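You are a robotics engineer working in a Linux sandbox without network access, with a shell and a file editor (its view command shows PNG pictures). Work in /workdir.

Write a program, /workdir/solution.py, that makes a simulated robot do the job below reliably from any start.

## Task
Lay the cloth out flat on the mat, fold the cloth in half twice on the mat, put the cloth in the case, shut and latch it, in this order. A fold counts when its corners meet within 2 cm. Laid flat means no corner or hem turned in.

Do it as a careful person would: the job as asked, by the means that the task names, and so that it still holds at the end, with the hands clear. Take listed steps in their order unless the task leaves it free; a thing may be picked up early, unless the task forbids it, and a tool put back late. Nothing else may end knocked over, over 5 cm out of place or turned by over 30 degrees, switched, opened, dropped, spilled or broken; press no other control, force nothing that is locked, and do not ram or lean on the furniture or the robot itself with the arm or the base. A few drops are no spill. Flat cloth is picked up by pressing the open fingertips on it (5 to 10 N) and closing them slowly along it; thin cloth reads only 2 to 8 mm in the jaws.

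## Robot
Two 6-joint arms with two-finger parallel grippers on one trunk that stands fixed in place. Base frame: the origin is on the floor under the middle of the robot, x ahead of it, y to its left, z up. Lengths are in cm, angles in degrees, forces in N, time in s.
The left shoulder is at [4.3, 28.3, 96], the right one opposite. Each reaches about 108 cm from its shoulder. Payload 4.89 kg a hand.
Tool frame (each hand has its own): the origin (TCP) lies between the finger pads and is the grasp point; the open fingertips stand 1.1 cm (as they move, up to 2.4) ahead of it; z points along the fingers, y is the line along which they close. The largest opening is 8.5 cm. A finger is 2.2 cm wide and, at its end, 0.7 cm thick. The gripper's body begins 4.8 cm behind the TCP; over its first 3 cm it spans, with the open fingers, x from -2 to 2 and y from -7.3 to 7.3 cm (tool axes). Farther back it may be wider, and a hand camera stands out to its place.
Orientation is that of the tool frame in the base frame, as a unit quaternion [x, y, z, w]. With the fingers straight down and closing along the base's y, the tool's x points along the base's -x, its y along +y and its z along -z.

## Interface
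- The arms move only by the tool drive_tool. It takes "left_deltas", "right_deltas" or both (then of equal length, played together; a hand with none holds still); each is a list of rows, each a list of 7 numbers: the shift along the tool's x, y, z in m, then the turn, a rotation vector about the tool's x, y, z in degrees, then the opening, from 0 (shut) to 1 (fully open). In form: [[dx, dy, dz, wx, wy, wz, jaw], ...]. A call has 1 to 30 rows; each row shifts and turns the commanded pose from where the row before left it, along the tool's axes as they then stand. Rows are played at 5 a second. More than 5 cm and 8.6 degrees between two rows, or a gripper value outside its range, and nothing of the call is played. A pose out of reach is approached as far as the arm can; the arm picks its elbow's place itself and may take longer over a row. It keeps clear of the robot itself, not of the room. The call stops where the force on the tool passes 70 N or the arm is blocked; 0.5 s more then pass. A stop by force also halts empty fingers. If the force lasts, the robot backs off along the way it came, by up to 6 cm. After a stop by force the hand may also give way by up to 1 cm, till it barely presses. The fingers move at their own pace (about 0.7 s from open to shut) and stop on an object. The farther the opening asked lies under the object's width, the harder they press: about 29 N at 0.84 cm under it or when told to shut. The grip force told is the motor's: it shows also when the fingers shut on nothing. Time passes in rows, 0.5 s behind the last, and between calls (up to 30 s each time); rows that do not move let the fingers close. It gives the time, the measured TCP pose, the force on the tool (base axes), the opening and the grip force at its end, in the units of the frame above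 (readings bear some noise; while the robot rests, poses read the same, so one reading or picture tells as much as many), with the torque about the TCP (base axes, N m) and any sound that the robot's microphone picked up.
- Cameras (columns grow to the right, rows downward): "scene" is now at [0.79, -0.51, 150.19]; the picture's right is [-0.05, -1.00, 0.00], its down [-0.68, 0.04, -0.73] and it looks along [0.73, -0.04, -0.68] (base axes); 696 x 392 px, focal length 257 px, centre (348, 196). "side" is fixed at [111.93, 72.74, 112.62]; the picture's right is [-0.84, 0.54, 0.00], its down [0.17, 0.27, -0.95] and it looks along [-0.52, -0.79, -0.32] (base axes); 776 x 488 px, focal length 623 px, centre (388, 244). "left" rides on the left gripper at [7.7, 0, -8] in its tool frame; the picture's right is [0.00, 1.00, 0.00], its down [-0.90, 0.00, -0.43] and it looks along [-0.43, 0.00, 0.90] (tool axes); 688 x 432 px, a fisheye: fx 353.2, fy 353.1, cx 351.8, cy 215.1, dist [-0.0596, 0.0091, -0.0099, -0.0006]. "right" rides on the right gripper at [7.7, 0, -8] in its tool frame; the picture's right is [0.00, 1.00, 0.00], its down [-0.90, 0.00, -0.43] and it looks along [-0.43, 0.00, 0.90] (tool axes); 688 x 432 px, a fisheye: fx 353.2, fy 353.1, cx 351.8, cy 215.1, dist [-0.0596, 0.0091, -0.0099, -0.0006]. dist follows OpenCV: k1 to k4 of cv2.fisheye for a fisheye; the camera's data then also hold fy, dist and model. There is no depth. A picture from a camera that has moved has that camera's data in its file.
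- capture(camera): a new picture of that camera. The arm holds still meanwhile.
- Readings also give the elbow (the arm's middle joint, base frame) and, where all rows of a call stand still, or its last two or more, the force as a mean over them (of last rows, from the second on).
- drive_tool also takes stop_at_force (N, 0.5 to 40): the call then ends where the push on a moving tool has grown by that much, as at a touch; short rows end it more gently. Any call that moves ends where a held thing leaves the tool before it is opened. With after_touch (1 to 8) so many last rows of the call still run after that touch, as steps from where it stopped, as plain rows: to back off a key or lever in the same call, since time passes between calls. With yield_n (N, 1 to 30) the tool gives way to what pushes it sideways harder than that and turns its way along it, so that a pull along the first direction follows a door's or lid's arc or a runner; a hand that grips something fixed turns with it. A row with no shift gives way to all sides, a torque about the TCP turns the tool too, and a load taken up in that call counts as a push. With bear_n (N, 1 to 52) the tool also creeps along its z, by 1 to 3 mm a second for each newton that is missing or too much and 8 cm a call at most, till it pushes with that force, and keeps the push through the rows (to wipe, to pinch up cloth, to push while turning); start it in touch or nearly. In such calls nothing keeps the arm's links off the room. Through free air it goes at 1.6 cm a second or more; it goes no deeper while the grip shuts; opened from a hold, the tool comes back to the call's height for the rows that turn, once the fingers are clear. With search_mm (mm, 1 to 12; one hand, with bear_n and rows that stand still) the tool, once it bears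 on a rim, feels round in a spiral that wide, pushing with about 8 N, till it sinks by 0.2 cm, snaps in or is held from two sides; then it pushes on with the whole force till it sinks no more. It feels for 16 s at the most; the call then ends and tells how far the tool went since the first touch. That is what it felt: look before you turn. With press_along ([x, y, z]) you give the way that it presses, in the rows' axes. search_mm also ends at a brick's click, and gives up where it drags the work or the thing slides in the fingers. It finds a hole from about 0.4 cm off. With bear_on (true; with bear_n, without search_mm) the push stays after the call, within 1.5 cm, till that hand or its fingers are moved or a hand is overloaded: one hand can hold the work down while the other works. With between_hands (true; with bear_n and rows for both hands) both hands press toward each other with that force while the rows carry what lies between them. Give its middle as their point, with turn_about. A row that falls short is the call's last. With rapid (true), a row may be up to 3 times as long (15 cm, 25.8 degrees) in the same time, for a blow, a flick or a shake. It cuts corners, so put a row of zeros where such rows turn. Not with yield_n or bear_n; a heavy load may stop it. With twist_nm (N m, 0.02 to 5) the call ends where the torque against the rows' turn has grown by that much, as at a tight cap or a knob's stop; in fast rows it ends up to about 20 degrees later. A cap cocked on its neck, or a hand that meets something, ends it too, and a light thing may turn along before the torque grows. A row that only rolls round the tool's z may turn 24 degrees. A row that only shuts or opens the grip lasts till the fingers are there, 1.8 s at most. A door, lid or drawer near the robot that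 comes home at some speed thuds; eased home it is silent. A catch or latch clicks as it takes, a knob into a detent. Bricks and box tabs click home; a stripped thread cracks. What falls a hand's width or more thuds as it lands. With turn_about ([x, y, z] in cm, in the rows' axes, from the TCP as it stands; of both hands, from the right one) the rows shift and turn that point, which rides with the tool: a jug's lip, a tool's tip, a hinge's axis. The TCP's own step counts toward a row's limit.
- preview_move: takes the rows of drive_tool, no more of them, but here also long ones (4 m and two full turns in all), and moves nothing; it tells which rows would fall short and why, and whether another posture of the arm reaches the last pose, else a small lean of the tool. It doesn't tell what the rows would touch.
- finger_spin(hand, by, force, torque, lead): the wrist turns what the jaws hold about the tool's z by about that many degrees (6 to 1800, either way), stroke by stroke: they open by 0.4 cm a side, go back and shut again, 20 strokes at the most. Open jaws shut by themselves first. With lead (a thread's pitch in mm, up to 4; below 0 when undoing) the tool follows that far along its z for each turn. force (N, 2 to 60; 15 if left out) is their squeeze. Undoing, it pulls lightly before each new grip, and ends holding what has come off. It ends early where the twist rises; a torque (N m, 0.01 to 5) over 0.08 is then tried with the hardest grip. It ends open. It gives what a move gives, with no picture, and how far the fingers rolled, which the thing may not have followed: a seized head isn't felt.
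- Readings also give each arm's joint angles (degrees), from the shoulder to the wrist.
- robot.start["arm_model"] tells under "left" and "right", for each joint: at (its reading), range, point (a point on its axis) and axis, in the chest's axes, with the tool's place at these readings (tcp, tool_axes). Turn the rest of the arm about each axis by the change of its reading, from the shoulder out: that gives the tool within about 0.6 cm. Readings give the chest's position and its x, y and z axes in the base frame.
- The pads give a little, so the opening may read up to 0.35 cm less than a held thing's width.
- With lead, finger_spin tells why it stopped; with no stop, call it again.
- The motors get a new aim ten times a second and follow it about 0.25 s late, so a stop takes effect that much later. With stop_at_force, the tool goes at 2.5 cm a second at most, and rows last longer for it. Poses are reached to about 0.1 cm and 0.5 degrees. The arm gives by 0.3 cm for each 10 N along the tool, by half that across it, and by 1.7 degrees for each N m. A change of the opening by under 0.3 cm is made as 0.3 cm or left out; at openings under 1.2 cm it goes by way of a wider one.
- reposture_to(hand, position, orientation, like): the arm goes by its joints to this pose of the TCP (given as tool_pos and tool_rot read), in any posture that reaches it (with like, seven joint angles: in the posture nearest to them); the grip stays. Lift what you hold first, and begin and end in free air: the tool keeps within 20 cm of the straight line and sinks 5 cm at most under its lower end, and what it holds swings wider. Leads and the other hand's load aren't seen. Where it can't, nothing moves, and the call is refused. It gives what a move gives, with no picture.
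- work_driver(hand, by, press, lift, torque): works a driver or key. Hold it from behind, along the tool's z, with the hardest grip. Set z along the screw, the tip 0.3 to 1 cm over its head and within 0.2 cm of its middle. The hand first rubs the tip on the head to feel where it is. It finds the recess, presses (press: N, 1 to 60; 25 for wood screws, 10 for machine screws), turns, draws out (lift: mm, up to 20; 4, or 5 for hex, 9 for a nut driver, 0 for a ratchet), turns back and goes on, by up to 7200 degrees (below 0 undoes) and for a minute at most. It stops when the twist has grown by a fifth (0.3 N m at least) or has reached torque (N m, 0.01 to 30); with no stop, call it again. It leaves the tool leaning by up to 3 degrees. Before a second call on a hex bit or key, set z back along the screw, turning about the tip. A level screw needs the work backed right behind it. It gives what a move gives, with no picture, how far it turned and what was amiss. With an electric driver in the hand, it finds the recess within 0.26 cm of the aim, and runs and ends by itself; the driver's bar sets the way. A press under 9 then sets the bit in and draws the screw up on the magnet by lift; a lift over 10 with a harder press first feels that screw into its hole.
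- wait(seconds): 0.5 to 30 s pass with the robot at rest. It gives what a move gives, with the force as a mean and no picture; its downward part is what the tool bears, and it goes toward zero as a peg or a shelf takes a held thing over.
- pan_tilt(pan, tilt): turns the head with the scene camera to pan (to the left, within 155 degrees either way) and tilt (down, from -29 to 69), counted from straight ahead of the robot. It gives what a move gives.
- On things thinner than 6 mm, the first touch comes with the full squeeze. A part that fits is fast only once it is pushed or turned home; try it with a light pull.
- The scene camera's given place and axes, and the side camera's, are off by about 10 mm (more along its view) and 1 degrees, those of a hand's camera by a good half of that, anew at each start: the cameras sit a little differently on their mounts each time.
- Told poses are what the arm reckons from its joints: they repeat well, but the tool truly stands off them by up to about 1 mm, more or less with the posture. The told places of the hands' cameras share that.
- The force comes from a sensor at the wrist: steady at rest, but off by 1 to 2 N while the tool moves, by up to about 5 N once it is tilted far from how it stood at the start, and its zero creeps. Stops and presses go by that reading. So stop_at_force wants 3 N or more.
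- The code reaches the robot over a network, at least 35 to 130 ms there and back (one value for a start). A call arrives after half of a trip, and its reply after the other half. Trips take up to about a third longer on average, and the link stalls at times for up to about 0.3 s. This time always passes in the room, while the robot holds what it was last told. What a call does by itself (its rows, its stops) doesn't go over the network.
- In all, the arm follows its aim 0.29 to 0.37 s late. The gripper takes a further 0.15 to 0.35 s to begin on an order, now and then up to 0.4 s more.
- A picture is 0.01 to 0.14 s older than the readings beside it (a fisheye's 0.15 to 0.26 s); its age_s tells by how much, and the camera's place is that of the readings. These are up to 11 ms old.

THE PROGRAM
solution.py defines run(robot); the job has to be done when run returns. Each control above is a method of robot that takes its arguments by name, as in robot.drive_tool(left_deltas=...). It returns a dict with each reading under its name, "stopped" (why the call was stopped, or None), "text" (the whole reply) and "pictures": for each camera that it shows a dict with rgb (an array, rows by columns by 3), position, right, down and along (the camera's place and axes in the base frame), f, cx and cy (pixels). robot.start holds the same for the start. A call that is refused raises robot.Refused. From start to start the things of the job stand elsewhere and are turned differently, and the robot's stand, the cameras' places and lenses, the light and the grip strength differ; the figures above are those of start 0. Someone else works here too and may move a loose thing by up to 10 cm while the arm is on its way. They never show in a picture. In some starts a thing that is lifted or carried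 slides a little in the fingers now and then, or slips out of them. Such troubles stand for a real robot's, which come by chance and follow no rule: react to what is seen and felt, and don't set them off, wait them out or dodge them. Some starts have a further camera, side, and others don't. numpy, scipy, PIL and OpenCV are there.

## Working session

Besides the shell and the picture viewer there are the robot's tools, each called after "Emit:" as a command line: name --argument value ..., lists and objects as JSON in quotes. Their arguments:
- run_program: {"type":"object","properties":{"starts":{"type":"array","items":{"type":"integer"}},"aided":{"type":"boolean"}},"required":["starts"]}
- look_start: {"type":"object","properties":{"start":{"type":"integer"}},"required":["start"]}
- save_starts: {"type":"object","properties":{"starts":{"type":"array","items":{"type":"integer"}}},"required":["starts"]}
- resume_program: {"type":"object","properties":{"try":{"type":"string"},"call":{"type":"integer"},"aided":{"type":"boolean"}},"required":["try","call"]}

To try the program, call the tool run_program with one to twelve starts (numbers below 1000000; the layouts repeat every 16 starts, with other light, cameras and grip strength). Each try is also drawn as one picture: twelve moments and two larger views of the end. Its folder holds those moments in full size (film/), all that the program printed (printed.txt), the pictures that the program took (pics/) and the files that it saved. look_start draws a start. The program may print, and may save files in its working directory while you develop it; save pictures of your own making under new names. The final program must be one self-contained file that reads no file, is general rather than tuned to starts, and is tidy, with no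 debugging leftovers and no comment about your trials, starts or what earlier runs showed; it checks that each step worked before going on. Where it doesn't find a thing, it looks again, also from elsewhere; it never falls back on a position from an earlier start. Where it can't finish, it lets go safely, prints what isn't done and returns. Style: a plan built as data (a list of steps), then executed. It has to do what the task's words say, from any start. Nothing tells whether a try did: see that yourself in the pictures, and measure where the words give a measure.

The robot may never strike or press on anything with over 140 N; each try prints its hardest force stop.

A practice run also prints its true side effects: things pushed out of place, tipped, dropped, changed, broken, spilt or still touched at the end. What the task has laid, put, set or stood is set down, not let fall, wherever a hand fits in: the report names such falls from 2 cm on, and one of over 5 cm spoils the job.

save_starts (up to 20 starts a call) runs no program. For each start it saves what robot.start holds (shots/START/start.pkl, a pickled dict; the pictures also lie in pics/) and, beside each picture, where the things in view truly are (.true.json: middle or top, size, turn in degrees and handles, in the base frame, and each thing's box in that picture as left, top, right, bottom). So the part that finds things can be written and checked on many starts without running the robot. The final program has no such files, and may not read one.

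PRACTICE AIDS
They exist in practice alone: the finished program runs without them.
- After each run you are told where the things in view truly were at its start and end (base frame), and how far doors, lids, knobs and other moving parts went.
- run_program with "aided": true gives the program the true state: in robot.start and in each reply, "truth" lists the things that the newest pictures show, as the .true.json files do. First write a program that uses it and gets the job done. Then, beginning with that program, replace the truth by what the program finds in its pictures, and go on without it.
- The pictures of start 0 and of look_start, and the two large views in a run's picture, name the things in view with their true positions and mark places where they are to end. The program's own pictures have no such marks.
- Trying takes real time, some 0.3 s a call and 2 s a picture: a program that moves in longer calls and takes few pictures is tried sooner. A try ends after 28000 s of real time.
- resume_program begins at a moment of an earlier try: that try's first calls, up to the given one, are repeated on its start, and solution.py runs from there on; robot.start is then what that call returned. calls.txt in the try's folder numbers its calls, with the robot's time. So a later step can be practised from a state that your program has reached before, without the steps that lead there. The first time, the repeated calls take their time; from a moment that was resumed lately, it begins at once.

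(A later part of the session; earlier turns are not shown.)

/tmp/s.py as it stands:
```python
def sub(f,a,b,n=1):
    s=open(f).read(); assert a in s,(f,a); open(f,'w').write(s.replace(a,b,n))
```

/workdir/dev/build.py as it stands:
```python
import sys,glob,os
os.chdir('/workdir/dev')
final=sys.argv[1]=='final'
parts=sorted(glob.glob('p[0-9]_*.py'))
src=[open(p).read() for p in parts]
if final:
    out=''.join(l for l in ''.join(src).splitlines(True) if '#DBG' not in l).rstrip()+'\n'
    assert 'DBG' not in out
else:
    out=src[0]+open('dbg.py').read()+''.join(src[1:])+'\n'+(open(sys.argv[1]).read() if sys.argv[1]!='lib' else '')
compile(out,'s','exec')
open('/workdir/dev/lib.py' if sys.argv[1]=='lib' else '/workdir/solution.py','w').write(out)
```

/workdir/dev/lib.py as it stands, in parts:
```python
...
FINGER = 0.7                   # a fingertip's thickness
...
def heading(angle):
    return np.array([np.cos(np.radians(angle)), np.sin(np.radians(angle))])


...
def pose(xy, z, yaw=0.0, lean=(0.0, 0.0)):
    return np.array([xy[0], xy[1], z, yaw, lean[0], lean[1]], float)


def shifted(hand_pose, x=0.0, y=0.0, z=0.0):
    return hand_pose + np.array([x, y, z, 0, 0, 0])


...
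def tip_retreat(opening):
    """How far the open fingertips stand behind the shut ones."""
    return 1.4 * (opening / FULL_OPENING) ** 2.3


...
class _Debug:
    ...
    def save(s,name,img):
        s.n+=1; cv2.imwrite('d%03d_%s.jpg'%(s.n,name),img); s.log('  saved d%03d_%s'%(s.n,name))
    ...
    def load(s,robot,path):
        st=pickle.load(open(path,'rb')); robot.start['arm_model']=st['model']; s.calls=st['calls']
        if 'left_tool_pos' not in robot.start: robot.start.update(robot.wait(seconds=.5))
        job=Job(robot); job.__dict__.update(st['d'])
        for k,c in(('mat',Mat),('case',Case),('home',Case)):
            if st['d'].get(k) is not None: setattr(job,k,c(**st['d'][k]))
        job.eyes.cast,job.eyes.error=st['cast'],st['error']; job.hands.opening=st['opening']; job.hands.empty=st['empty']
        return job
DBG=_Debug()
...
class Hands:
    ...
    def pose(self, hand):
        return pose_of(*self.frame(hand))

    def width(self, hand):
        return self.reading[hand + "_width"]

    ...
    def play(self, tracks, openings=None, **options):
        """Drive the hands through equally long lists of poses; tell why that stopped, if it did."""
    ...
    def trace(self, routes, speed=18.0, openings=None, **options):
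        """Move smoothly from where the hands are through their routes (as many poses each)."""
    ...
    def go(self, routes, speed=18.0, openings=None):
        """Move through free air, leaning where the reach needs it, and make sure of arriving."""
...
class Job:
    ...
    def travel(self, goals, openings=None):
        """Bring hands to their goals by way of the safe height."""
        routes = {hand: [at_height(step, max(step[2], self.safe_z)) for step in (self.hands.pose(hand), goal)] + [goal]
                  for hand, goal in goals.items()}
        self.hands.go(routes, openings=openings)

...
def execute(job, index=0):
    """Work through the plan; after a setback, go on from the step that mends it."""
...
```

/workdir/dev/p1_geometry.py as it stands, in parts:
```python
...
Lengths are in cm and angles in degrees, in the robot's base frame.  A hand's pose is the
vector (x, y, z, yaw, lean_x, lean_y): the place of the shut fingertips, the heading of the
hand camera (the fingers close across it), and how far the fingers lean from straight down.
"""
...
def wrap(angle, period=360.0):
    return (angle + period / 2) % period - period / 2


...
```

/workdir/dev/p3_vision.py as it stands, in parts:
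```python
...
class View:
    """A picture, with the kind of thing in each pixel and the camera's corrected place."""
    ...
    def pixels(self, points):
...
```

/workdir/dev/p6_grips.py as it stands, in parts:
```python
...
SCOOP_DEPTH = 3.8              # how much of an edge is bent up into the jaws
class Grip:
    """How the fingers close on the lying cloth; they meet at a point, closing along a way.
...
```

```bash
cd /workdir; diff runs/047_start9/solution.py solution.py
```

```text
935c935
<     return (-1.5 < excess.min() and excess.max() < 1.6 and shape.gaps(corners).max() < 1.5
---
>     return (-1.5 < excess.min() and excess.max() < 2.0 and shape.gaps(corners).max() < 1.5
942c942
< SCOOP_DEPTH = 3.1              # how much of an edge is bent up into the jaws
---
> SCOOP_DEPTH = 3.8              # how much of an edge is bent up into the jaws
970,971c970
<         depth = SCOOP_DEPTH + 0.1 * (layers - 1)
<         return cls(job, hand, edge + depth * inward, inward, depth + 0.7, layers, wanted_yaw)
---
>         return cls(job, hand, edge + SCOOP_DEPTH * inward, inward, SCOOP_DEPTH + 0.7, layers, wanted_yaw)
978c977
<         tilt = min((self.layers * LAYER - 0.08) / (opening + FINGER), np.radians(10.5 + self.layers))
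---
>         tilt = min((self.layers * LAYER - 0.08) / (opening + FINGER), np.radians(3.5 * self.layers))
1155c1154
< HELD = 2.5                     # how much of a scooped hem is usually in the jaws
---
> HELD = 3.6                     # how much of a scooped hem is usually in the jaws
1288,1290c1287,1289
<     far = hem + job.side - 1.5
<     hang_abreast(job, (hem + 10, 0, job.side + 1, 0), span)
<     carry(job, abreast(job, [(hem - 5, 0, job.side + 0.5, -20)], span), 10)
---
>     far = hem + job.side - 2.5
>     hang_abreast(job, (hem + 10, 0, job.side, 0), span)
>     carry(job, abreast(job, [(hem - 5, 0, job.side - 0.5, -20)], span), 10)
1292c1291
<     carry(job, abreast(job, [(hem - 3, 0, job.side - 1.5, -25), (hem + 9, 0, job.side - 6, -25), (far - 5, 0, 8, 0),
---
>     carry(job, abreast(job, [(hem - 3, 0, job.side - 2.5, -25), (hem + 9, 0, job.side - 7, -25), (far - 5, 0, 8, 0),
1306c1305
<     held = dict(zip(HANDS, np.clip((dragged + HELD) / 2, 1.5, SCOOP_DEPTH)))
---
>     held = dict(zip(HANDS, np.clip((dragged + HELD) / 2, 1.5, 4.2)))
```

```bash
cd /workdir/dev; cat > /tmp/a.py <<'E'
exec(open('/tmp/s.py').read())
sub('p6_grips.py','SCOOP_DEPTH = 3.8 ','SCOOP_DEPTH = 3.1 ')
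sub('p6_grips.py','np.radians(3.5 * self.layers))','np.radians(10.5 + self.layers))')
sub('p6_grips.py','        return cls(job, hand, edge + SCOOP_DEPTH * inward, inward, SCOOP_DEPTH + 0.7, layers, wanted_yaw)','        depth = SCOOP_DEPTH + 0.1 * (layers - 1)\n        return cls(job, hand, edge + depth * inward, inward, depth + 0.7, layers, wanted_yaw)')
sub('p7_spread.py','HELD = 3.6 ','HELD = 2.5 ')
sub('p8_fold.py','far = hem + job.side - 2.5','far = hem + job.side - 1.5')
sub('p8_fold.py','(hem + 10, 0, job.side, 0)','(hem + 10, 0, job.side + 1, 0)')
sub('p8_fold.py','(hem - 5, 0, job.side - 0.5, -20)','(hem - 5, 0, job.side + 0.5, -20)')
sub('p8_fold.py','(hem - 3, 0, job.side - 2.5, -25), (hem + 9, 0, job.side - 7, -25)','(hem - 3, 0, job.side - 1.5, -25), (hem + 9, 0, job.side - 6, -25)')
sub('p8_fold.py','1.5, 4.2)','1.5, SCOOP_DEPTH)')
sub('p1_geometry.py','''the place of the shut fingertips, the heading of the
hand camera (the fingers close across it), and how far''','''the place of the shut fingertips, the way from the
hand camera to the fingers (they close across it), and how far''')
E
python3 /tmp/a.py; cat > e35.py <<'E'


def run(robot):
    job=DBG.load(DBG.wrap(robot),'/workdir/runs/036_start9/state_3_472.pkl'); DBG.most=1; DBG.calls=508
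    execute(job,4)
E
python3 build.py e35.py
```

```text
(no output)
```

Emit:
resume_program --try "047_start9" --call 508 --aided true

```text
start 9: the program ran to its end; ended at 927 s after 21 calls; force stops 0; side effects: none; picture: runs/050_start9/film.png
truly, at the start (base frame, cm): cloth middle [74.1, 30.3, 75.8], its own corners [[79.9, 36.4, 74.1], [78.1, 28.0, 74.1], [64.4, 23.9, 74.1], [77.8, 30.4, 77.0]], 24% lying open; mat top [81.0, 0.0, 74.2], turned -90.0 degrees; case top [87.2, -32.0, 74.4], turned 165.0 degrees; case lid middle [83.7, -44.7, 88.7], turned to 112.0 degrees (shut 0.0, open 112.0); case middle [87.3, -31.6, 76.9], turned 165.0 degrees; case latch middle [90.2, -21.1, 78.4], turned to 75.0 degrees (shut 0.0, open 75.0)
truly, at the end (base frame, cm): cloth middle [73.0, -1.8, 74.5], its own corners [[68.3, -15.7, 74.3], [67.0, -15.3, 74.6], [65.4, 10.5, 75.4], [65.7, 10.7, 75.2]], 50% lying open; mat top [81.0, 0.0, 74.2], turned -90.0 degrees; case top [76.0, -45.0, 74.4], turned 180.0 degrees
truly, parts that move: case lid turns from 0 (shut) to 112 (open) degrees: 112 at the start, 112 to 112 on the way, 112 at the end; case latch turns from 0 (shut) to 75 (open) degrees: 75 at the start, 75 to 75 on the way, 75 at the end
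Setback in 'fold the cloth again': the fingers did not get hold of the cloth.
```

```bash
cd /workdir; cut -c1-220 runs/050_start9/log.txt | grep -v "  view\|saved"; ls runs/050_start9 runs/050_start9/pics; cat dev/mont.py
```

```text
[508 0s] STEP fold the cloth again
[509 896s]   drive  l [ 51.9  35.9 109.3  -0.   -0.1   0. ] w8.53 F[-0.5  0.3  0.1] | r [ 52.1 -36.  109.2   0.   -0.2   0.1] w8.53 F[-0.5  1.1 -0.4]  
[513 901s]   drive  l [ 71.7  12.2 110.1  -0.    0.    0.2] w8.53 F[-0.5  0.1 -0.5] | r [ 71.6 -13.8 110.2  -0.   -0.3   0. ] w8.53 F[-0.2  0.6 -0.6]  
[516 901s] TRUE cloth look [[68.3, -15.7, 74.3], [67.0, -15.2, 74.6], [64.9, 10.8, 75.3], [65.3, 11.0, 75.1]] top 76.1 d01,12,23,30,02,13=[ 1.4 26.1  0.5 26.9 26.7 26.3] open 0.50
[516 901s] area 389
[516 901s] folded? 1 [ 0.38  1.65  0.23 -0.06] gaps [0.05 0.55 0.57 0.4 ] out 0.72
[517 905s]   drive  l [ 51.9  35.9 109.1  -0.   -0.1  -0.1] w8.53 F[-0.3 -0.8  0.3] | r [ 71.6 -13.9 110.2  -0.   -0.2   0. ] w8.53 F[-0.3  0.3 -0.1]  
[518 909s]   drive  l [ 51.9  35.9 109.1  -0.   -0.2  -0.1] w8.53 F[-0.1  0.5  0. ] | r [72.4 10.9 84.2  5.5  0.5 -3.8] w7.04 F[-1.1  1.2  0.1]  
[520 909s]   edge right [72.2 12.1] [ 0.01 -0.08]
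[521 912s]   drive  l [ 51.9  35.9 109.1  -0.   -0.2  -0.1] w8.53 F[-0.2  0.4 -0.1] | r [72.3 10.8 74.8  4.9  0.4 -3.8] w3.92 F[-1.1  0.8  0.4]  
[522 914s]   drive {'bear_n': 16} l [ 51.9  35.9 109.1  -0.   -0.2  -0.1] w8.53 F[-0.2  0.3  0.1] | r [72.3 11.  74.   5.   0.6 -3.2] w4.04 F[-3.6  3.  12. ]  
[522 914s]   landed [(np.float64(-0.08), [0.22, -0.01, 0.0])]
[523 918s]   drive {'bear_n': 16} l [ 51.9  35.9 109.1  -0.   -0.2  -0.1] w8.53 F[-0.2  0.2  0.1] | r [ 72.6   9.1  74.3   5.2   1.4 -12.7] w0.76 F[-3.6 11.1 13.5]  
[524 920s]   drive  l [ 51.9  35.9 109.1  -0.   -0.2  -0.1] w8.53 F[ 0.   0.4 -0.2] | r [ 72.5   8.7  75.1   5.3   1.2 -13.3] w0.16 F[-2.   2.2 -0.3]  
[524 920s] GRIP [('right', 2, 3.9000000000000004, array([72.5,  8.9]), 0.16, True)]
[525 920s]   drive  l [ 51.9  35.9 109.1  -0.   -0.2  -0.1] w8.53 F[-0.2  0.3 -0.2] | r [ 72.6   8.8  75.    5.2   1.2 -12.7] w0.16 F[-1.8  0.2  5.7]  
[526 923s]   drive  l [ 51.9  35.9 109.1  -0.   -0.2  -0.1] w8.53 F[ 0.2 -0.3 -1. ] | r [72.3 10.8 74.1  5.2  0.4 -4. ] w3.92 F[-0.6 -0.2  1.3]  
[527 924s]   drive  l [ 51.9  35.9 109.1  -0.   -0.2  -0.1] w8.53 F[ 0.2 -0.5 -0.9] | r [72.2 10.8 79.   5.2  0.3 -4. ] w3.96 F[-0.5  1.5 -0.2]  
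[527 924s] TROUBLE the fingers did not get hold of the cloth
[528 925s]   drive  l [ 51.9  35.9 109.1  -0.   -0.2  -0.1] w8.53 F[ 0.1 -0.4 -1. ] | r [72.3 10.8 79.   5.2  0.3 -4. ] w3.96 F[-0.6  1.5 -0.3]  
[529 927s]   drive  l [ 51.9  35.9 109.1  -0.   -0.2  -0.1] w8.53 F[-0.1 -0.3 -1. ] | r [ 72.3  10.7 103.2   5.    3.9  -0.7] w3.96 F[-0.7  0.4  0.2]  
runs/050_start9:
calls.txt
d001_look.jpg
film
film.png
log.txt
pics
printed.txt
solution.py
state_4_508.pkl

runs/050_start9/pics:
574_right.json
574_right.png
578_scene.json
578_scene.png
581_left.json
581_left.png
582_right.json
582_right.png
586_right.json
586_right.png
import sys,cv2,numpy as np,glob,os
# usage: mont.py cols width files...
cols=int(sys.argv[1]);W=int(sys.argv[2]);fs=sys.argv[3:]
ims=[]
for f in fs:
    im=cv2.imread(f);H=int(W*432/688);s=min(W/im.shape[1],H/im.shape[0]);im=cv2.resize(im,None,fx=s,fy=s,interpolation=cv2.INTER_AREA if s<1 else cv2.INTER_CUBIC)
    c=np.zeros((H,W,3),np.uint8);c[:im.shape[0],:im.shape[1]]=im[:H,:W]
    p=f.split('/');cv2.putText(c,(p[-3][:14]+' ' if len(p)>2 else '')+p[-1][:-4],(3,13),0,.45,(0,0,255),1);ims.append(c)
while len(ims)%cols: ims.append(ims[0]*0)
cv2.imwrite('/tmp/m.png',np.vstack([np.hstack(ims[i:i+cols]) for i in range(0,len(ims),cols)]))
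```

```bash
cd /workdir; ls runs/050_start9/film; python3 dev/mont.py 2 800 runs/050_start9/d001_look.jpg runs/050_start9/pics/586_right.png $(ls runs/050_start9/film/* | tail -4)
```

```text
00_830s.png
01_830s.png
02_874s.png
03_874s.png
04_874s.png
05_874s.png
06_898s.png
07_898s.png
08_898s.png
09_898s.png
10_927s.png
11_927s.png
```

View /tmp/m.png

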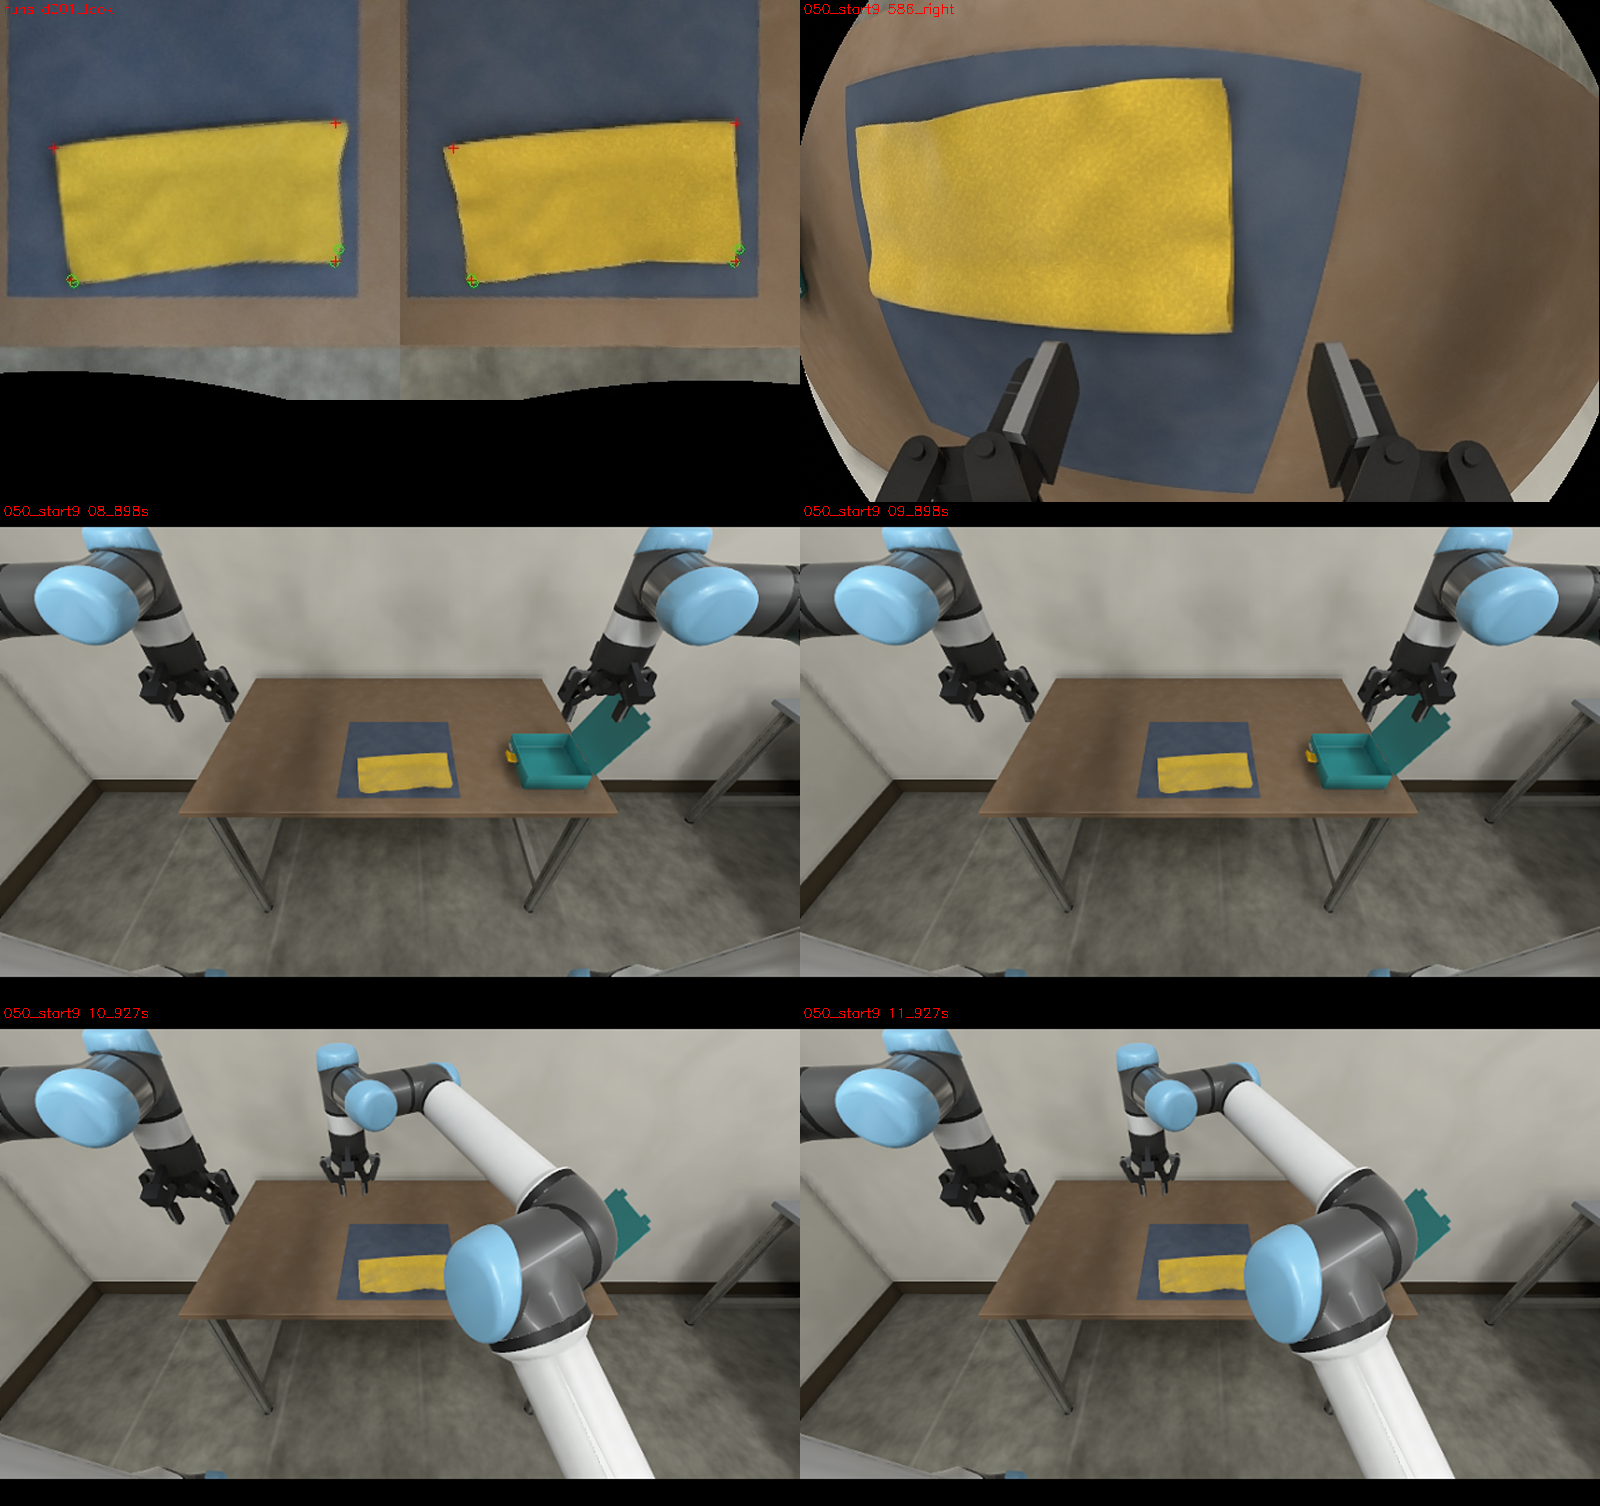

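```bash
cd /workdir/dev; cat e34.py; echo ------; cat e33.py; echo -----; cat x_common.py | head -60; cat rows.py; ls old; cat ../runs/050_start9/calls.txt | tail -24 | cut -c1-120
```

```text
def run(robot):
    job=DBG.load(DBG.wrap(robot),'/workdir/runs/036_start9/state_3_472.pkl'); DBG.calls=484; hands=job.hands; hands.opening=dict.fromkeys(HANDS,7.); mat=job.mat
    edges={'left':(np.array([66.62,12.4]),heading(-3.5)),'right':(np.array([65.6,-6.]),heading(-3.5))}
    grips={h:Grip.scoop(job,h,p,u,1,-90*SIDE[h]) for h,(p,u) in edges.items()}
    first={h:g.stance(g.width) for h,g in grips.items()}
    hands.go({h:[shifted(s,z=3.5),shifted(s,z=.7)] for h,s in first.items()},openings={h:g.width for h,g in grips.items()})
    hands.play({h:[hands.pose(h)]*8 for h in HANDS},bear_n=16,bear_on=True)
    def snap():
        for h in HANDS:
            im=robot.capture(camera=h)['pictures'][h]['rgb'][170:340,230:480,::-1]; DBG.save('photo',np.ascontiguousarray(im))
        print([(hands.width(h),hands.force(h),hands.reading[h+'_ft_torque']) for h in HANDS],DBG.truth['cloth']['own_corners'][2])
    last=3.8
    for w in (2.9,2.1,1.3,0):
        ws=[*np.linspace(last,w,3)[1:]]+[w]*3; last=w
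        hands.play({h:[shifted(g.stance(o),z=hands.pose(h)[2]-g.stance(hands.opening[h])[2]) for o in ws] for h,g in grips.items()},dict.fromkeys(HANDS,ws),bear_n=16,bear_on=True)
        snap()
    hands.trace({h:[shifted(hands.pose(h),z=3)] for h in HANDS},6); snap(); DBG.photo(job)
------


def pick():
    for i in range(99):
        try: os.close(os.open('/tmp/lock%d'%i,os.O_CREAT|os.O_EXCL)); return i
        except FileExistsError: pass
def trial(robot,extra,force,depth,inset,rows=12,most=11.5):
    job=DBG.load(DBG.wrap(robot),'/workdir/runs/036_start9/state_3_472.pkl'); DBG.calls=484; hands=job.hands; hands.opening=dict.fromkeys(HANDS,7.); mat=job.mat
    edges={'left':(np.array([66.75,13.7]),heading(-3.5)),'right':(np.array([64.95,-13.3]),heading(-3.5))}
    grips={h:Grip.scoop(job,h,p-SIDE[h]*inset*across(u),u,1,-90*SIDE[h],depth) for h,(p,u) in edges.items()}
    def stance(self,opening):
        retreat = tip_retreat(opening)
        tilt = min((self.layers * LAYER + extra) / (opening + FINGER), np.radians(most))
        return pose(self.point - (opening / 2 - retreat * tilt) * self.way, self.z - retreat + (opening / 2 + FINGER) * tilt, self.yaw, self.lean + np.degrees(tilt) * self.way)
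    first={h:stance(g,g.width) for h,g in grips.items()}
    hands.go({h:[shifted(s,z=3.5),shifted(s,z=.7)] for h,s in first.items()},openings={h:g.width for h,g in grips.items()})
    hands.play({h:[hands.pose(h)]*8 for h in HANDS},bear_n=force)
    shares=[*np.linspace(1,0,rows+1)[1:],0,0]
    op={h:[s*g.width for s in shares] for h,g in grips.items()}
    tr={h:[shifted(stance(g,o),z=hands.pose(h)[2]-first[h][2]) for o in op[h]] for h,g in grips.items()}
    hands.play(tr,op,bear_n=force)
    hands.trace({h:[shifted(hands.pose(h),z=1.5)] for h in HANDS},6)
    for h in HANDS: DBG.photo(job,h)
    K=lambda:np.array(DBG.truth['cloth']['own_corners'])
    print([hands.width(h) for h in HANDS],K().tolist(),[hands.pose(h)[:3] for h in HANDS])
    span, hem = hand_span(job), near_line(job)
    hang_abreast(job, (hem + 10, 0, job.side + 2, 0), span)
    carry(job, abreast(job, [(hem - 5, 0, job.side + 1.5, -20)], span), 10)
    DBG.photo(job); k=K(); print('hold L %.1f R %.1f'%(27-(hands.pose('left')[2]-k[3,2]),27-(hands.pose('right')[2]-k[0,2])))
    far=hem+26
    carry(job, abreast(job, [(hem - 3, 0, job.side - 0.5, -25), (hem + 9, 0, job.side - 5, -25),(far-5,0,8,0),(far,0,5,0)], span), 10)
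    carry(job, abreast(job, [(hem+19,0,8.5,0),(hem + 13, 0, 9.5, 8)], span), 9)
    views = job.eyes.look(*HANDS)
    lower = Shape(job, views, Grid(mat.place(hem, 0), (14, 44), 0.1))
    ends = lower.corners()[[0, 3]]
    DBG.top("hemboth", lower.grid, mat.z + 0.2, views, ends)
    held=job.side-(far-mat.local(ends)[:,0])-1.2
    print('ends',ends.ravel(),lower.gaps(ends),'held',held,K().tolist())
    along=unit(ends[0]-ends[1]); middle=ends.mean(0); inward=-across(along)
    carry(job, {hand: [pose(middle + SIDE[hand] * span / 2 * along + (np.clip(d,.5,4) + back) * inward, mat.z + height,
                            bearing(inward) - 90 * SIDE[hand], lean * inward)
                       for back, height, lean in ((5, 6.5, 38), (1, 3.5, 48), (-0.3, 1.5, 50))] for hand,d in zip(HANDS,held)}, 7)
    slip_off(job, -inward, *HANDS)
    shape = look_at_cloth(job, middle + job.side / 4 * inward)
    print(lies_folded(job,shape,1),K().tolist(),DBG.gaps()); DBG.photo(job)
def run(robot):
    a=[(-.08,16,3.1,1.2),(-.14,16,3.1,1.6)][pick()]; print(a); trial(robot,*a)
-----
def snap(job,hand,name):
    job.hands.wait(.5)
    p=job.robot.capture(camera=hand)['pictures'][hand]
    im=np.ascontiguousarray(p['rgb'][130:432,150:554,::-1]); cv2.putText(im,name,(3,295),0,.55,(255,255,255),2)
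    DBG.save('snap',im)
def K(): return np.array(DBG.truth['cloth']['own_corners'])
def land(job,hand,point,yaw=0,width=0,lean=(0,0)):
    h=job.hands; t=h.arm[hand].within_reach(pose(point,job.mat.z,yaw,lean))
    h.go({hand:[at_height(h.pose(hand),max(h.pose(hand)[2],job.mat.z+4)),shifted(t,z=4),shifted(t,z=.8)]},openings={hand:width})
    h.touch(hand,shifted(t,z=-1.5),3.); return h.pose(hand)
def slide(job,goals,force=3,speed=5):
    h=job.hands
    r={k:[h.arm[k].within_reach(pose(g,h.pose(k)[2],h.pose(k)[3],h.pose(k)[4:]))] for k,g in goals.items()}
    s=h.trace(r,speed,**({'bear_n':force} if force else {}))
    if s: print('slide',s[:80])
def up(job,*hs,z=4): job.hands.go({k:shifted(job.hands.pose(k),z=z) for k in hs})
def tell(job,name):
    job.robot.capture(camera='scene'); print(name,K().round(1).tolist(),DBG.gaps(),'t%.0f'%DBG.t)
def hover(job,goals,z=4,width=0):
    h=job.hands
    r={}
    for k,(p,yaw) in goals.items():
        t=pose(p,job.mat.z+z,yaw); r[k]=[at_height(h.pose(k),max(h.pose(k)[2],job.mat.z+z)),t]
    h.go(r,openings=dict.fromkeys(goals,width))
def down(job,k,press=0):
    h=job.hands; h.go({k:at_height(h.pose(k),job.mat.z+.8)}); h.touch(k,at_height(h.pose(k),job.mat.z-1.5),3.)
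    if press: h.trace({k:[shifted(h.pose(k),z=-press)]},2)
def jiggle(d,shift,n): return [d+np.append(np.asarray(shift)*(i+1)/n,[0]*4)+np.array([.01*(i%2),0,0,0,0,0]) for i in range(n)]
def close_on(job,hand,point,yaw,width,force,shift=(0,0),rate=.45):
    h=job.hands; t=h.arm[hand].within_reach(pose(point,job.mat.z,yaw),heading(yaw))
    h.go({hand:[at_height(h.pose(hand),max(h.pose(hand)[2],job.mat.z+4)),shifted(t,z=4),shifted(t,z=.9)]},openings={hand:width})
    h.touch(hand,shifted(t,z=-1.5),3.5); d=h.pose(hand)
    h.play({hand:[d]*2},bear_n=force); d=h.pose(hand)
    n=int(np.ceil(width/rate)); tr=jiggle(d,shift,n)
    h.play({hand:tr+tr[-1:]},{hand:[*np.linspace(width,0,n+1)[1:],0]},bear_n=force)
    w=h.width(hand); h.trace({hand:[shifted(h.pose(hand),z=1.5)]},6)
    return w,h.width(hand)
def open_on(job,hand,width,force,shift=(0,0),rate=.4):
    h=job.hands; down(job,hand); d=h.pose(hand)
    h.play({hand:[d]*2},bear_n=force); d=h.pose(hand)
    n=int(np.ceil(width/rate)); tr=jiggle(d,shift,n)
    h.play({hand:tr+tr[-1:]},{hand:[*np.linspace(0,width,n+1)[1:],width]},bear_n=force)
def corner(i):
    k=K()[:,:2]; return k[i],unit(k[(i+2)%4]-k[i])
def near_yaw(a,b): return b+wrap(a-b,180)
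def stretch(job,most=8,force=3):
    h=job.hands; a,b=h.pose('left'),h.pose('right'); u=unit((a-b)[:2])
    s=h.trace({'left':[shifted(a,*(most*u))],'right':[shifted(b,*(-most*u))]},2.5,stop_at_force=force)
    print('stretch %.1f -> %.1f'%(distance(a[:2],b[:2]),distance(h.pose('left')[:2],h.pose('right')[:2])),h.width('left'),h.width('right'),(s or'')[:60],h.force('left'),h.force('right'))
def open_both(job,width,force,rate=.4):
    h=job.hands
    for k in HANDS: down(job,k)
    h.play({k:[h.pose(k)]*2 for k in HANDS},bear_n=force)
    n=int(np.ceil(width/rate)); tr={k:jiggle(h.pose(k),(0,0),n) for k in HANDS}
    h.play({k:t+t[-1:] for k,t in tr.items()},dict.fromkeys(HANDS,[*np.linspace(0,width,n+1)[1:],width]),bear_n=force)
def scene(job,name):
    DBG.save('scene',np.ascontiguousarray(job.robot.capture(camera='scene')['pictures']['scene']['rgb'][40:300,190:500,::-1]))
def xpinch(job,hand,i,yaw0,sizes=((2.8,3.2),(3.5,4.4),(4.2,5.6),(4.8,6.6))):
    for inset,width in sizes:
        job.robot.capture(camera='scene'); c,u=corner(i)
import sys,cv2,glob,numpy as np
# rows.py height pattern dirs... : one row (wrapped) per run of its debug pictures
H=int(sys.argv[1]);pat=sys.argv[2];rows=[];W=1900
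for d in sys.argv[3:]:
    row=[]
    for f in sorted(glob.glob(d+'/d[0-9]*_'+pat+'.jpg')):
        im=cv2.imread(f)
        if im.shape[1]>1.7*im.shape[0] and 'both' not in f: im=im[:,:im.shape[1]//2]
        im=cv2.resize(im,(int(im.shape[1]*H/im.shape[0]),H),interpolation=cv2.INTER_AREA)
        cv2.putText(im,d.split('start')[-1]+':'+f.split('/')[-1][1:-4],(2,12),0,.42,(255,255,0),1)
        if sum(i.shape[1] for i in row)+im.shape[1]>W: rows.append(row);row=[]
        row.append(im)
    if row: rows.append(row)
rows=[np.hstack(r) for r in rows];W=max(r.shape[1] for r in rows)
cv2.imwrite('/tmp/m.png',np.vstack([np.pad(r,((0,2),(0,W-r.shape[1]),(0,0))) for r in rows]))
e1.py
e10.py
e11.py
e12.py
e13.py
e14.py
e15.py
e16.py
e17.py
e18.py
e19.py
e2.py
e20.py
e21.py
e22.py
e23.py
e24.py
e25.py
e26.py
e27.py
e28.py
e29.py
e3.py
e4.py
e5.py
e6.py
e7.py
e8.py
e9.py
p1_geometry.py
p2_motion.py
p3_vision.py
p4_survey.py
p5_cloth.py
506 892.5 s wait
507 892.6 s capture
508 892.7 s capture
509 895.7 s drive_tool
510 896.8 s pan_tilt
511 897.9 s wait
512 897.9 s capture
513 900.9 s drive_tool
514 902.0 s wait
515 902.0 s capture
516 902.1 s capture
517 905.2 s drive_tool
518 909.0 s drive_tool
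519 910.0 s wait
520 910.1 s capture
521 911.9 s drive_tool
522 914.2 s drive_tool
523 917.8 s drive_tool
524 919.6 s drive_tool
525 920.5 s drive_tool
526 922.7 s drive_tool
527 923.8 s drive_tool
528 924.8 s drive_tool
529 927.3 s drive_tool
```

```bash
cd /workdir/dev; cat > e36.py <<'E'


def pick():
    for i in range(99):
        try: os.close(os.open('/tmp/lock%d'%i,os.O_CREAT|os.O_EXCL)); return i
        except FileExistsError: pass
def run(robot):
    step,cap,force,depth=a=[(.32,12.5,16,3.2),(.2,4,16,3.6)][pick()]; print(a)
    job=DBG.load(DBG.wrap(robot),'/workdir/runs/036_start9/state_3_472.pkl'); DBG.calls=520; hands=job.hands; hands.opening={'left':8.5,'right':7.}; mat=job.mat
    job.travel({'left':pose((66,21),mat.z+3,-50,45*heading(-50))})
    u=heading(-85); g=Grip(job,'right',np.array([72.2,12.02])+depth*u,u,depth+.7,2)
    def stance(opening):
        retreat = tip_retreat(opening); tilt = min(step / (opening + FINGER), np.radians(cap))
        return pose(g.point - (opening / 2 - retreat * tilt) * g.way, g.z - retreat + (opening / 2 + FINGER) * tilt, g.yaw, g.lean + np.degrees(tilt) * g.way)
    h='right'; s=stance(g.width)
    hands.go({h:[shifted(s,z=3.5),shifted(s,z=.7)]},openings={h:g.width})
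    hands.play({h:[hands.pose(h)]*8},bear_n=force,bear_on=True)
    def snap():
        p=robot.capture(camera='left')['pictures']['left']; v=View('left',p); x,y=v.pixels(np.array([72.3,10.5,75.])).astype(int)
        DBG.save('photo',cv2.resize(np.ascontiguousarray(p['rgb'][y-50:y+40,x-75:x+75,::-1]),None,fx=4,fy=4,interpolation=cv2.INTER_CUBIC))
        print(hands.width(h),hands.pose(h),hands.force(h),hands.reading[h+'_ft_torque'])
    snap(); last=g.width
    for w in (2.9,2.1,1.3,0):
        ws=[*np.linspace(last,w,3)[1:]]+[w]*3; last=w
        hands.play({h:[shifted(stance(o),z=hands.pose(h)[2]-stance(hands.opening[h])[2]) for o in ws]},{h:ws},bear_n=force,bear_on=True)
        snap()
    hands.trace({h:[shifted(hands.pose(h),z=2)]},6); snap()
E
rm -f /tmp/lock*; python3 build.py e36.py
```

```text
(no output)
```

Emit:
resume_program --try "050_start9" --call 520 --aided true

```text
start 9: the program ran to its end; ended at 928 s after 14 calls; force stops 0; side effects: lc cloth is still touched; picture: runs/051_start9/film.png
truly, at the start (base frame, cm): cloth middle [74.1, 30.3, 75.8], its own corners [[79.9, 36.4, 74.1], [78.1, 28.0, 74.1], [64.4, 23.9, 74.1], [77.8, 30.4, 77.0]], 24% lying open; mat top [81.0, 0.0, 74.2], turned -90.0 degrees; case top [87.2, -32.0, 74.4], turned 165.0 degrees; case lid middle [83.7, -44.7, 88.7], turned to 112.0 degrees (shut 0.0, open 112.0); case middle [87.3, -31.6, 76.9], turned 165.0 degrees; case latch middle [90.2, -21.1, 78.4], turned to 75.0 degrees (shut 0.0, open 75.0)
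truly, at the end (base frame, cm): cloth middle [73.0, -1.8, 74.8], its own corners [[68.3, -15.7, 74.3], [67.1, -15.2, 74.6], [67.0, 9.0, 79.3], [67.7, 9.1, 77.9]], 46% lying open; mat top [81.0, 0.0, 74.2], turned -90.0 degrees; case latch middle [76.0, -33.7, 78.4], turned to 75.0 degrees (shut 0.0, open 75.0)
truly, parts that move: case lid turns from 0 (shut) to 112 (open) degrees: 112 at the start, 112 to 112 on the way, 112 at the end; case latch turns from 0 (shut) to 75 (open) degrees: 75 at the start, 75 to 75 on the way, 75 at the end
(0.32, 12.5, 16, 3.2)
4.04 [72.33 10.93 74.04  5.04  0.6  -3.18] [-3.14  3.11 12.26] [0.21, -0.03, -0.01]
3.12 [72.34 10.63 74.22  5.05  0.66 -4.56] [-2.44 14.18 14.13] [0.32, -0.02, -0.07]
2.28 [72.38  9.9  74.28  5.17  0.52 -6.41] [-2.69 14.32 14.16] [0.22, -0.2, 0.03]
1.36 [72.43  9.27 74.33  4.95  0.77 -9.73] [-2.69  8.89 14.99] [0.06, -0.22, -0.01]
0.48 [ 72.49   8.86  74.27   4.96   1.01 -12.6 ] [-3.93 12.07 13.03] [-0.07, -0.25, 0.04]
0.44 [ 72.5    8.37  75.45   4.96   0.92 -13.3 ] [-1.9  2.1 -0.6] [-0.29, -0.27, 0.03]
```

Emit:
resume_program --try "050_start9" --call 520 --aided true

```text
start 9: the program ran to its end; ended at 928 s after 14 calls; force stops 0; side effects: lc cloth is still touched; picture: runs/052_start9/film.png
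truly, at the start (base frame, cm): cloth middle [74.1, 30.3, 75.8], its own corners [[79.9, 36.4, 74.1], [78.1, 28.0, 74.1], [64.4, 23.9, 74.1], [77.8, 30.4, 77.0]], 24% lying open; mat top [81.0, 0.0, 74.2], turned -90.0 degrees; case top [87.2, -32.0, 74.4], turned 165.0 degrees; case lid middle [83.7, -44.7, 88.7], turned to 112.0 degrees (shut 0.0, open 112.0); case middle [87.3, -31.6, 76.9], turned 165.0 degrees; case latch middle [90.2, -21.1, 78.4], turned to 75.0 degrees (shut 0.0, open 75.0)
truly, at the end (base frame, cm): cloth middle [72.9, -2.0, 74.8], its own corners [[68.3, -15.7, 74.3], [67.1, -15.1, 74.6], [66.3, 10.0, 78.0], [66.7, 9.9, 77.2]], 46% lying open; mat top [81.0, 0.0, 74.2], turned -90.0 degrees; case latch middle [76.0, -33.7, 78.4], turned to 75.0 degrees (shut 0.0, open 75.0)
truly, parts that move: case lid turns from 0 (shut) to 112 (open) degrees: 112 at the start, 112 to 112 on the way, 112 at the end; case latch turns from 0 (shut) to 75 (open) degrees: 75 at the start, 75 to 75 on the way, 75 at the end
(0.2, 4, 16, 3.6)
4.44 [72.27 10.65 73.95  5.04  0.43 -1.93] [-4.57  1.   12.88] [0.07, 0.04, 0.02]
3.04 [72.35 10.32 74.12  5.27  0.34 -2.39] [-4.41 11.53 14.66] [0.26, 0.06, 0.0]
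2.24 [72.43  9.68 74.2   4.93  0.49 -3.42] [-3.54 15.14 15.1 ] [0.24, -0.02, -0.02]
1.36 [72.5   8.92 74.23  5.05  0.31 -4.35] [-1.39 13.2  14.56] [0.31, -0.13, 0.02]
0.48 [72.56  8.25 74.22  4.82  0.32 -4.81] [-2.63  9.65 14.47] [-0.11, -0.12, -0.03]
0.48 [72.53  7.8  75.32  4.82  0.22 -5.27] [-1.2  1.5 -1.1] [-0.22, -0.18, -0.01]
```

```bash
cd /workdir; python3 dev/rows.py 360 photo runs/051_start9 runs/052_start9
```

```text
(no output)
```

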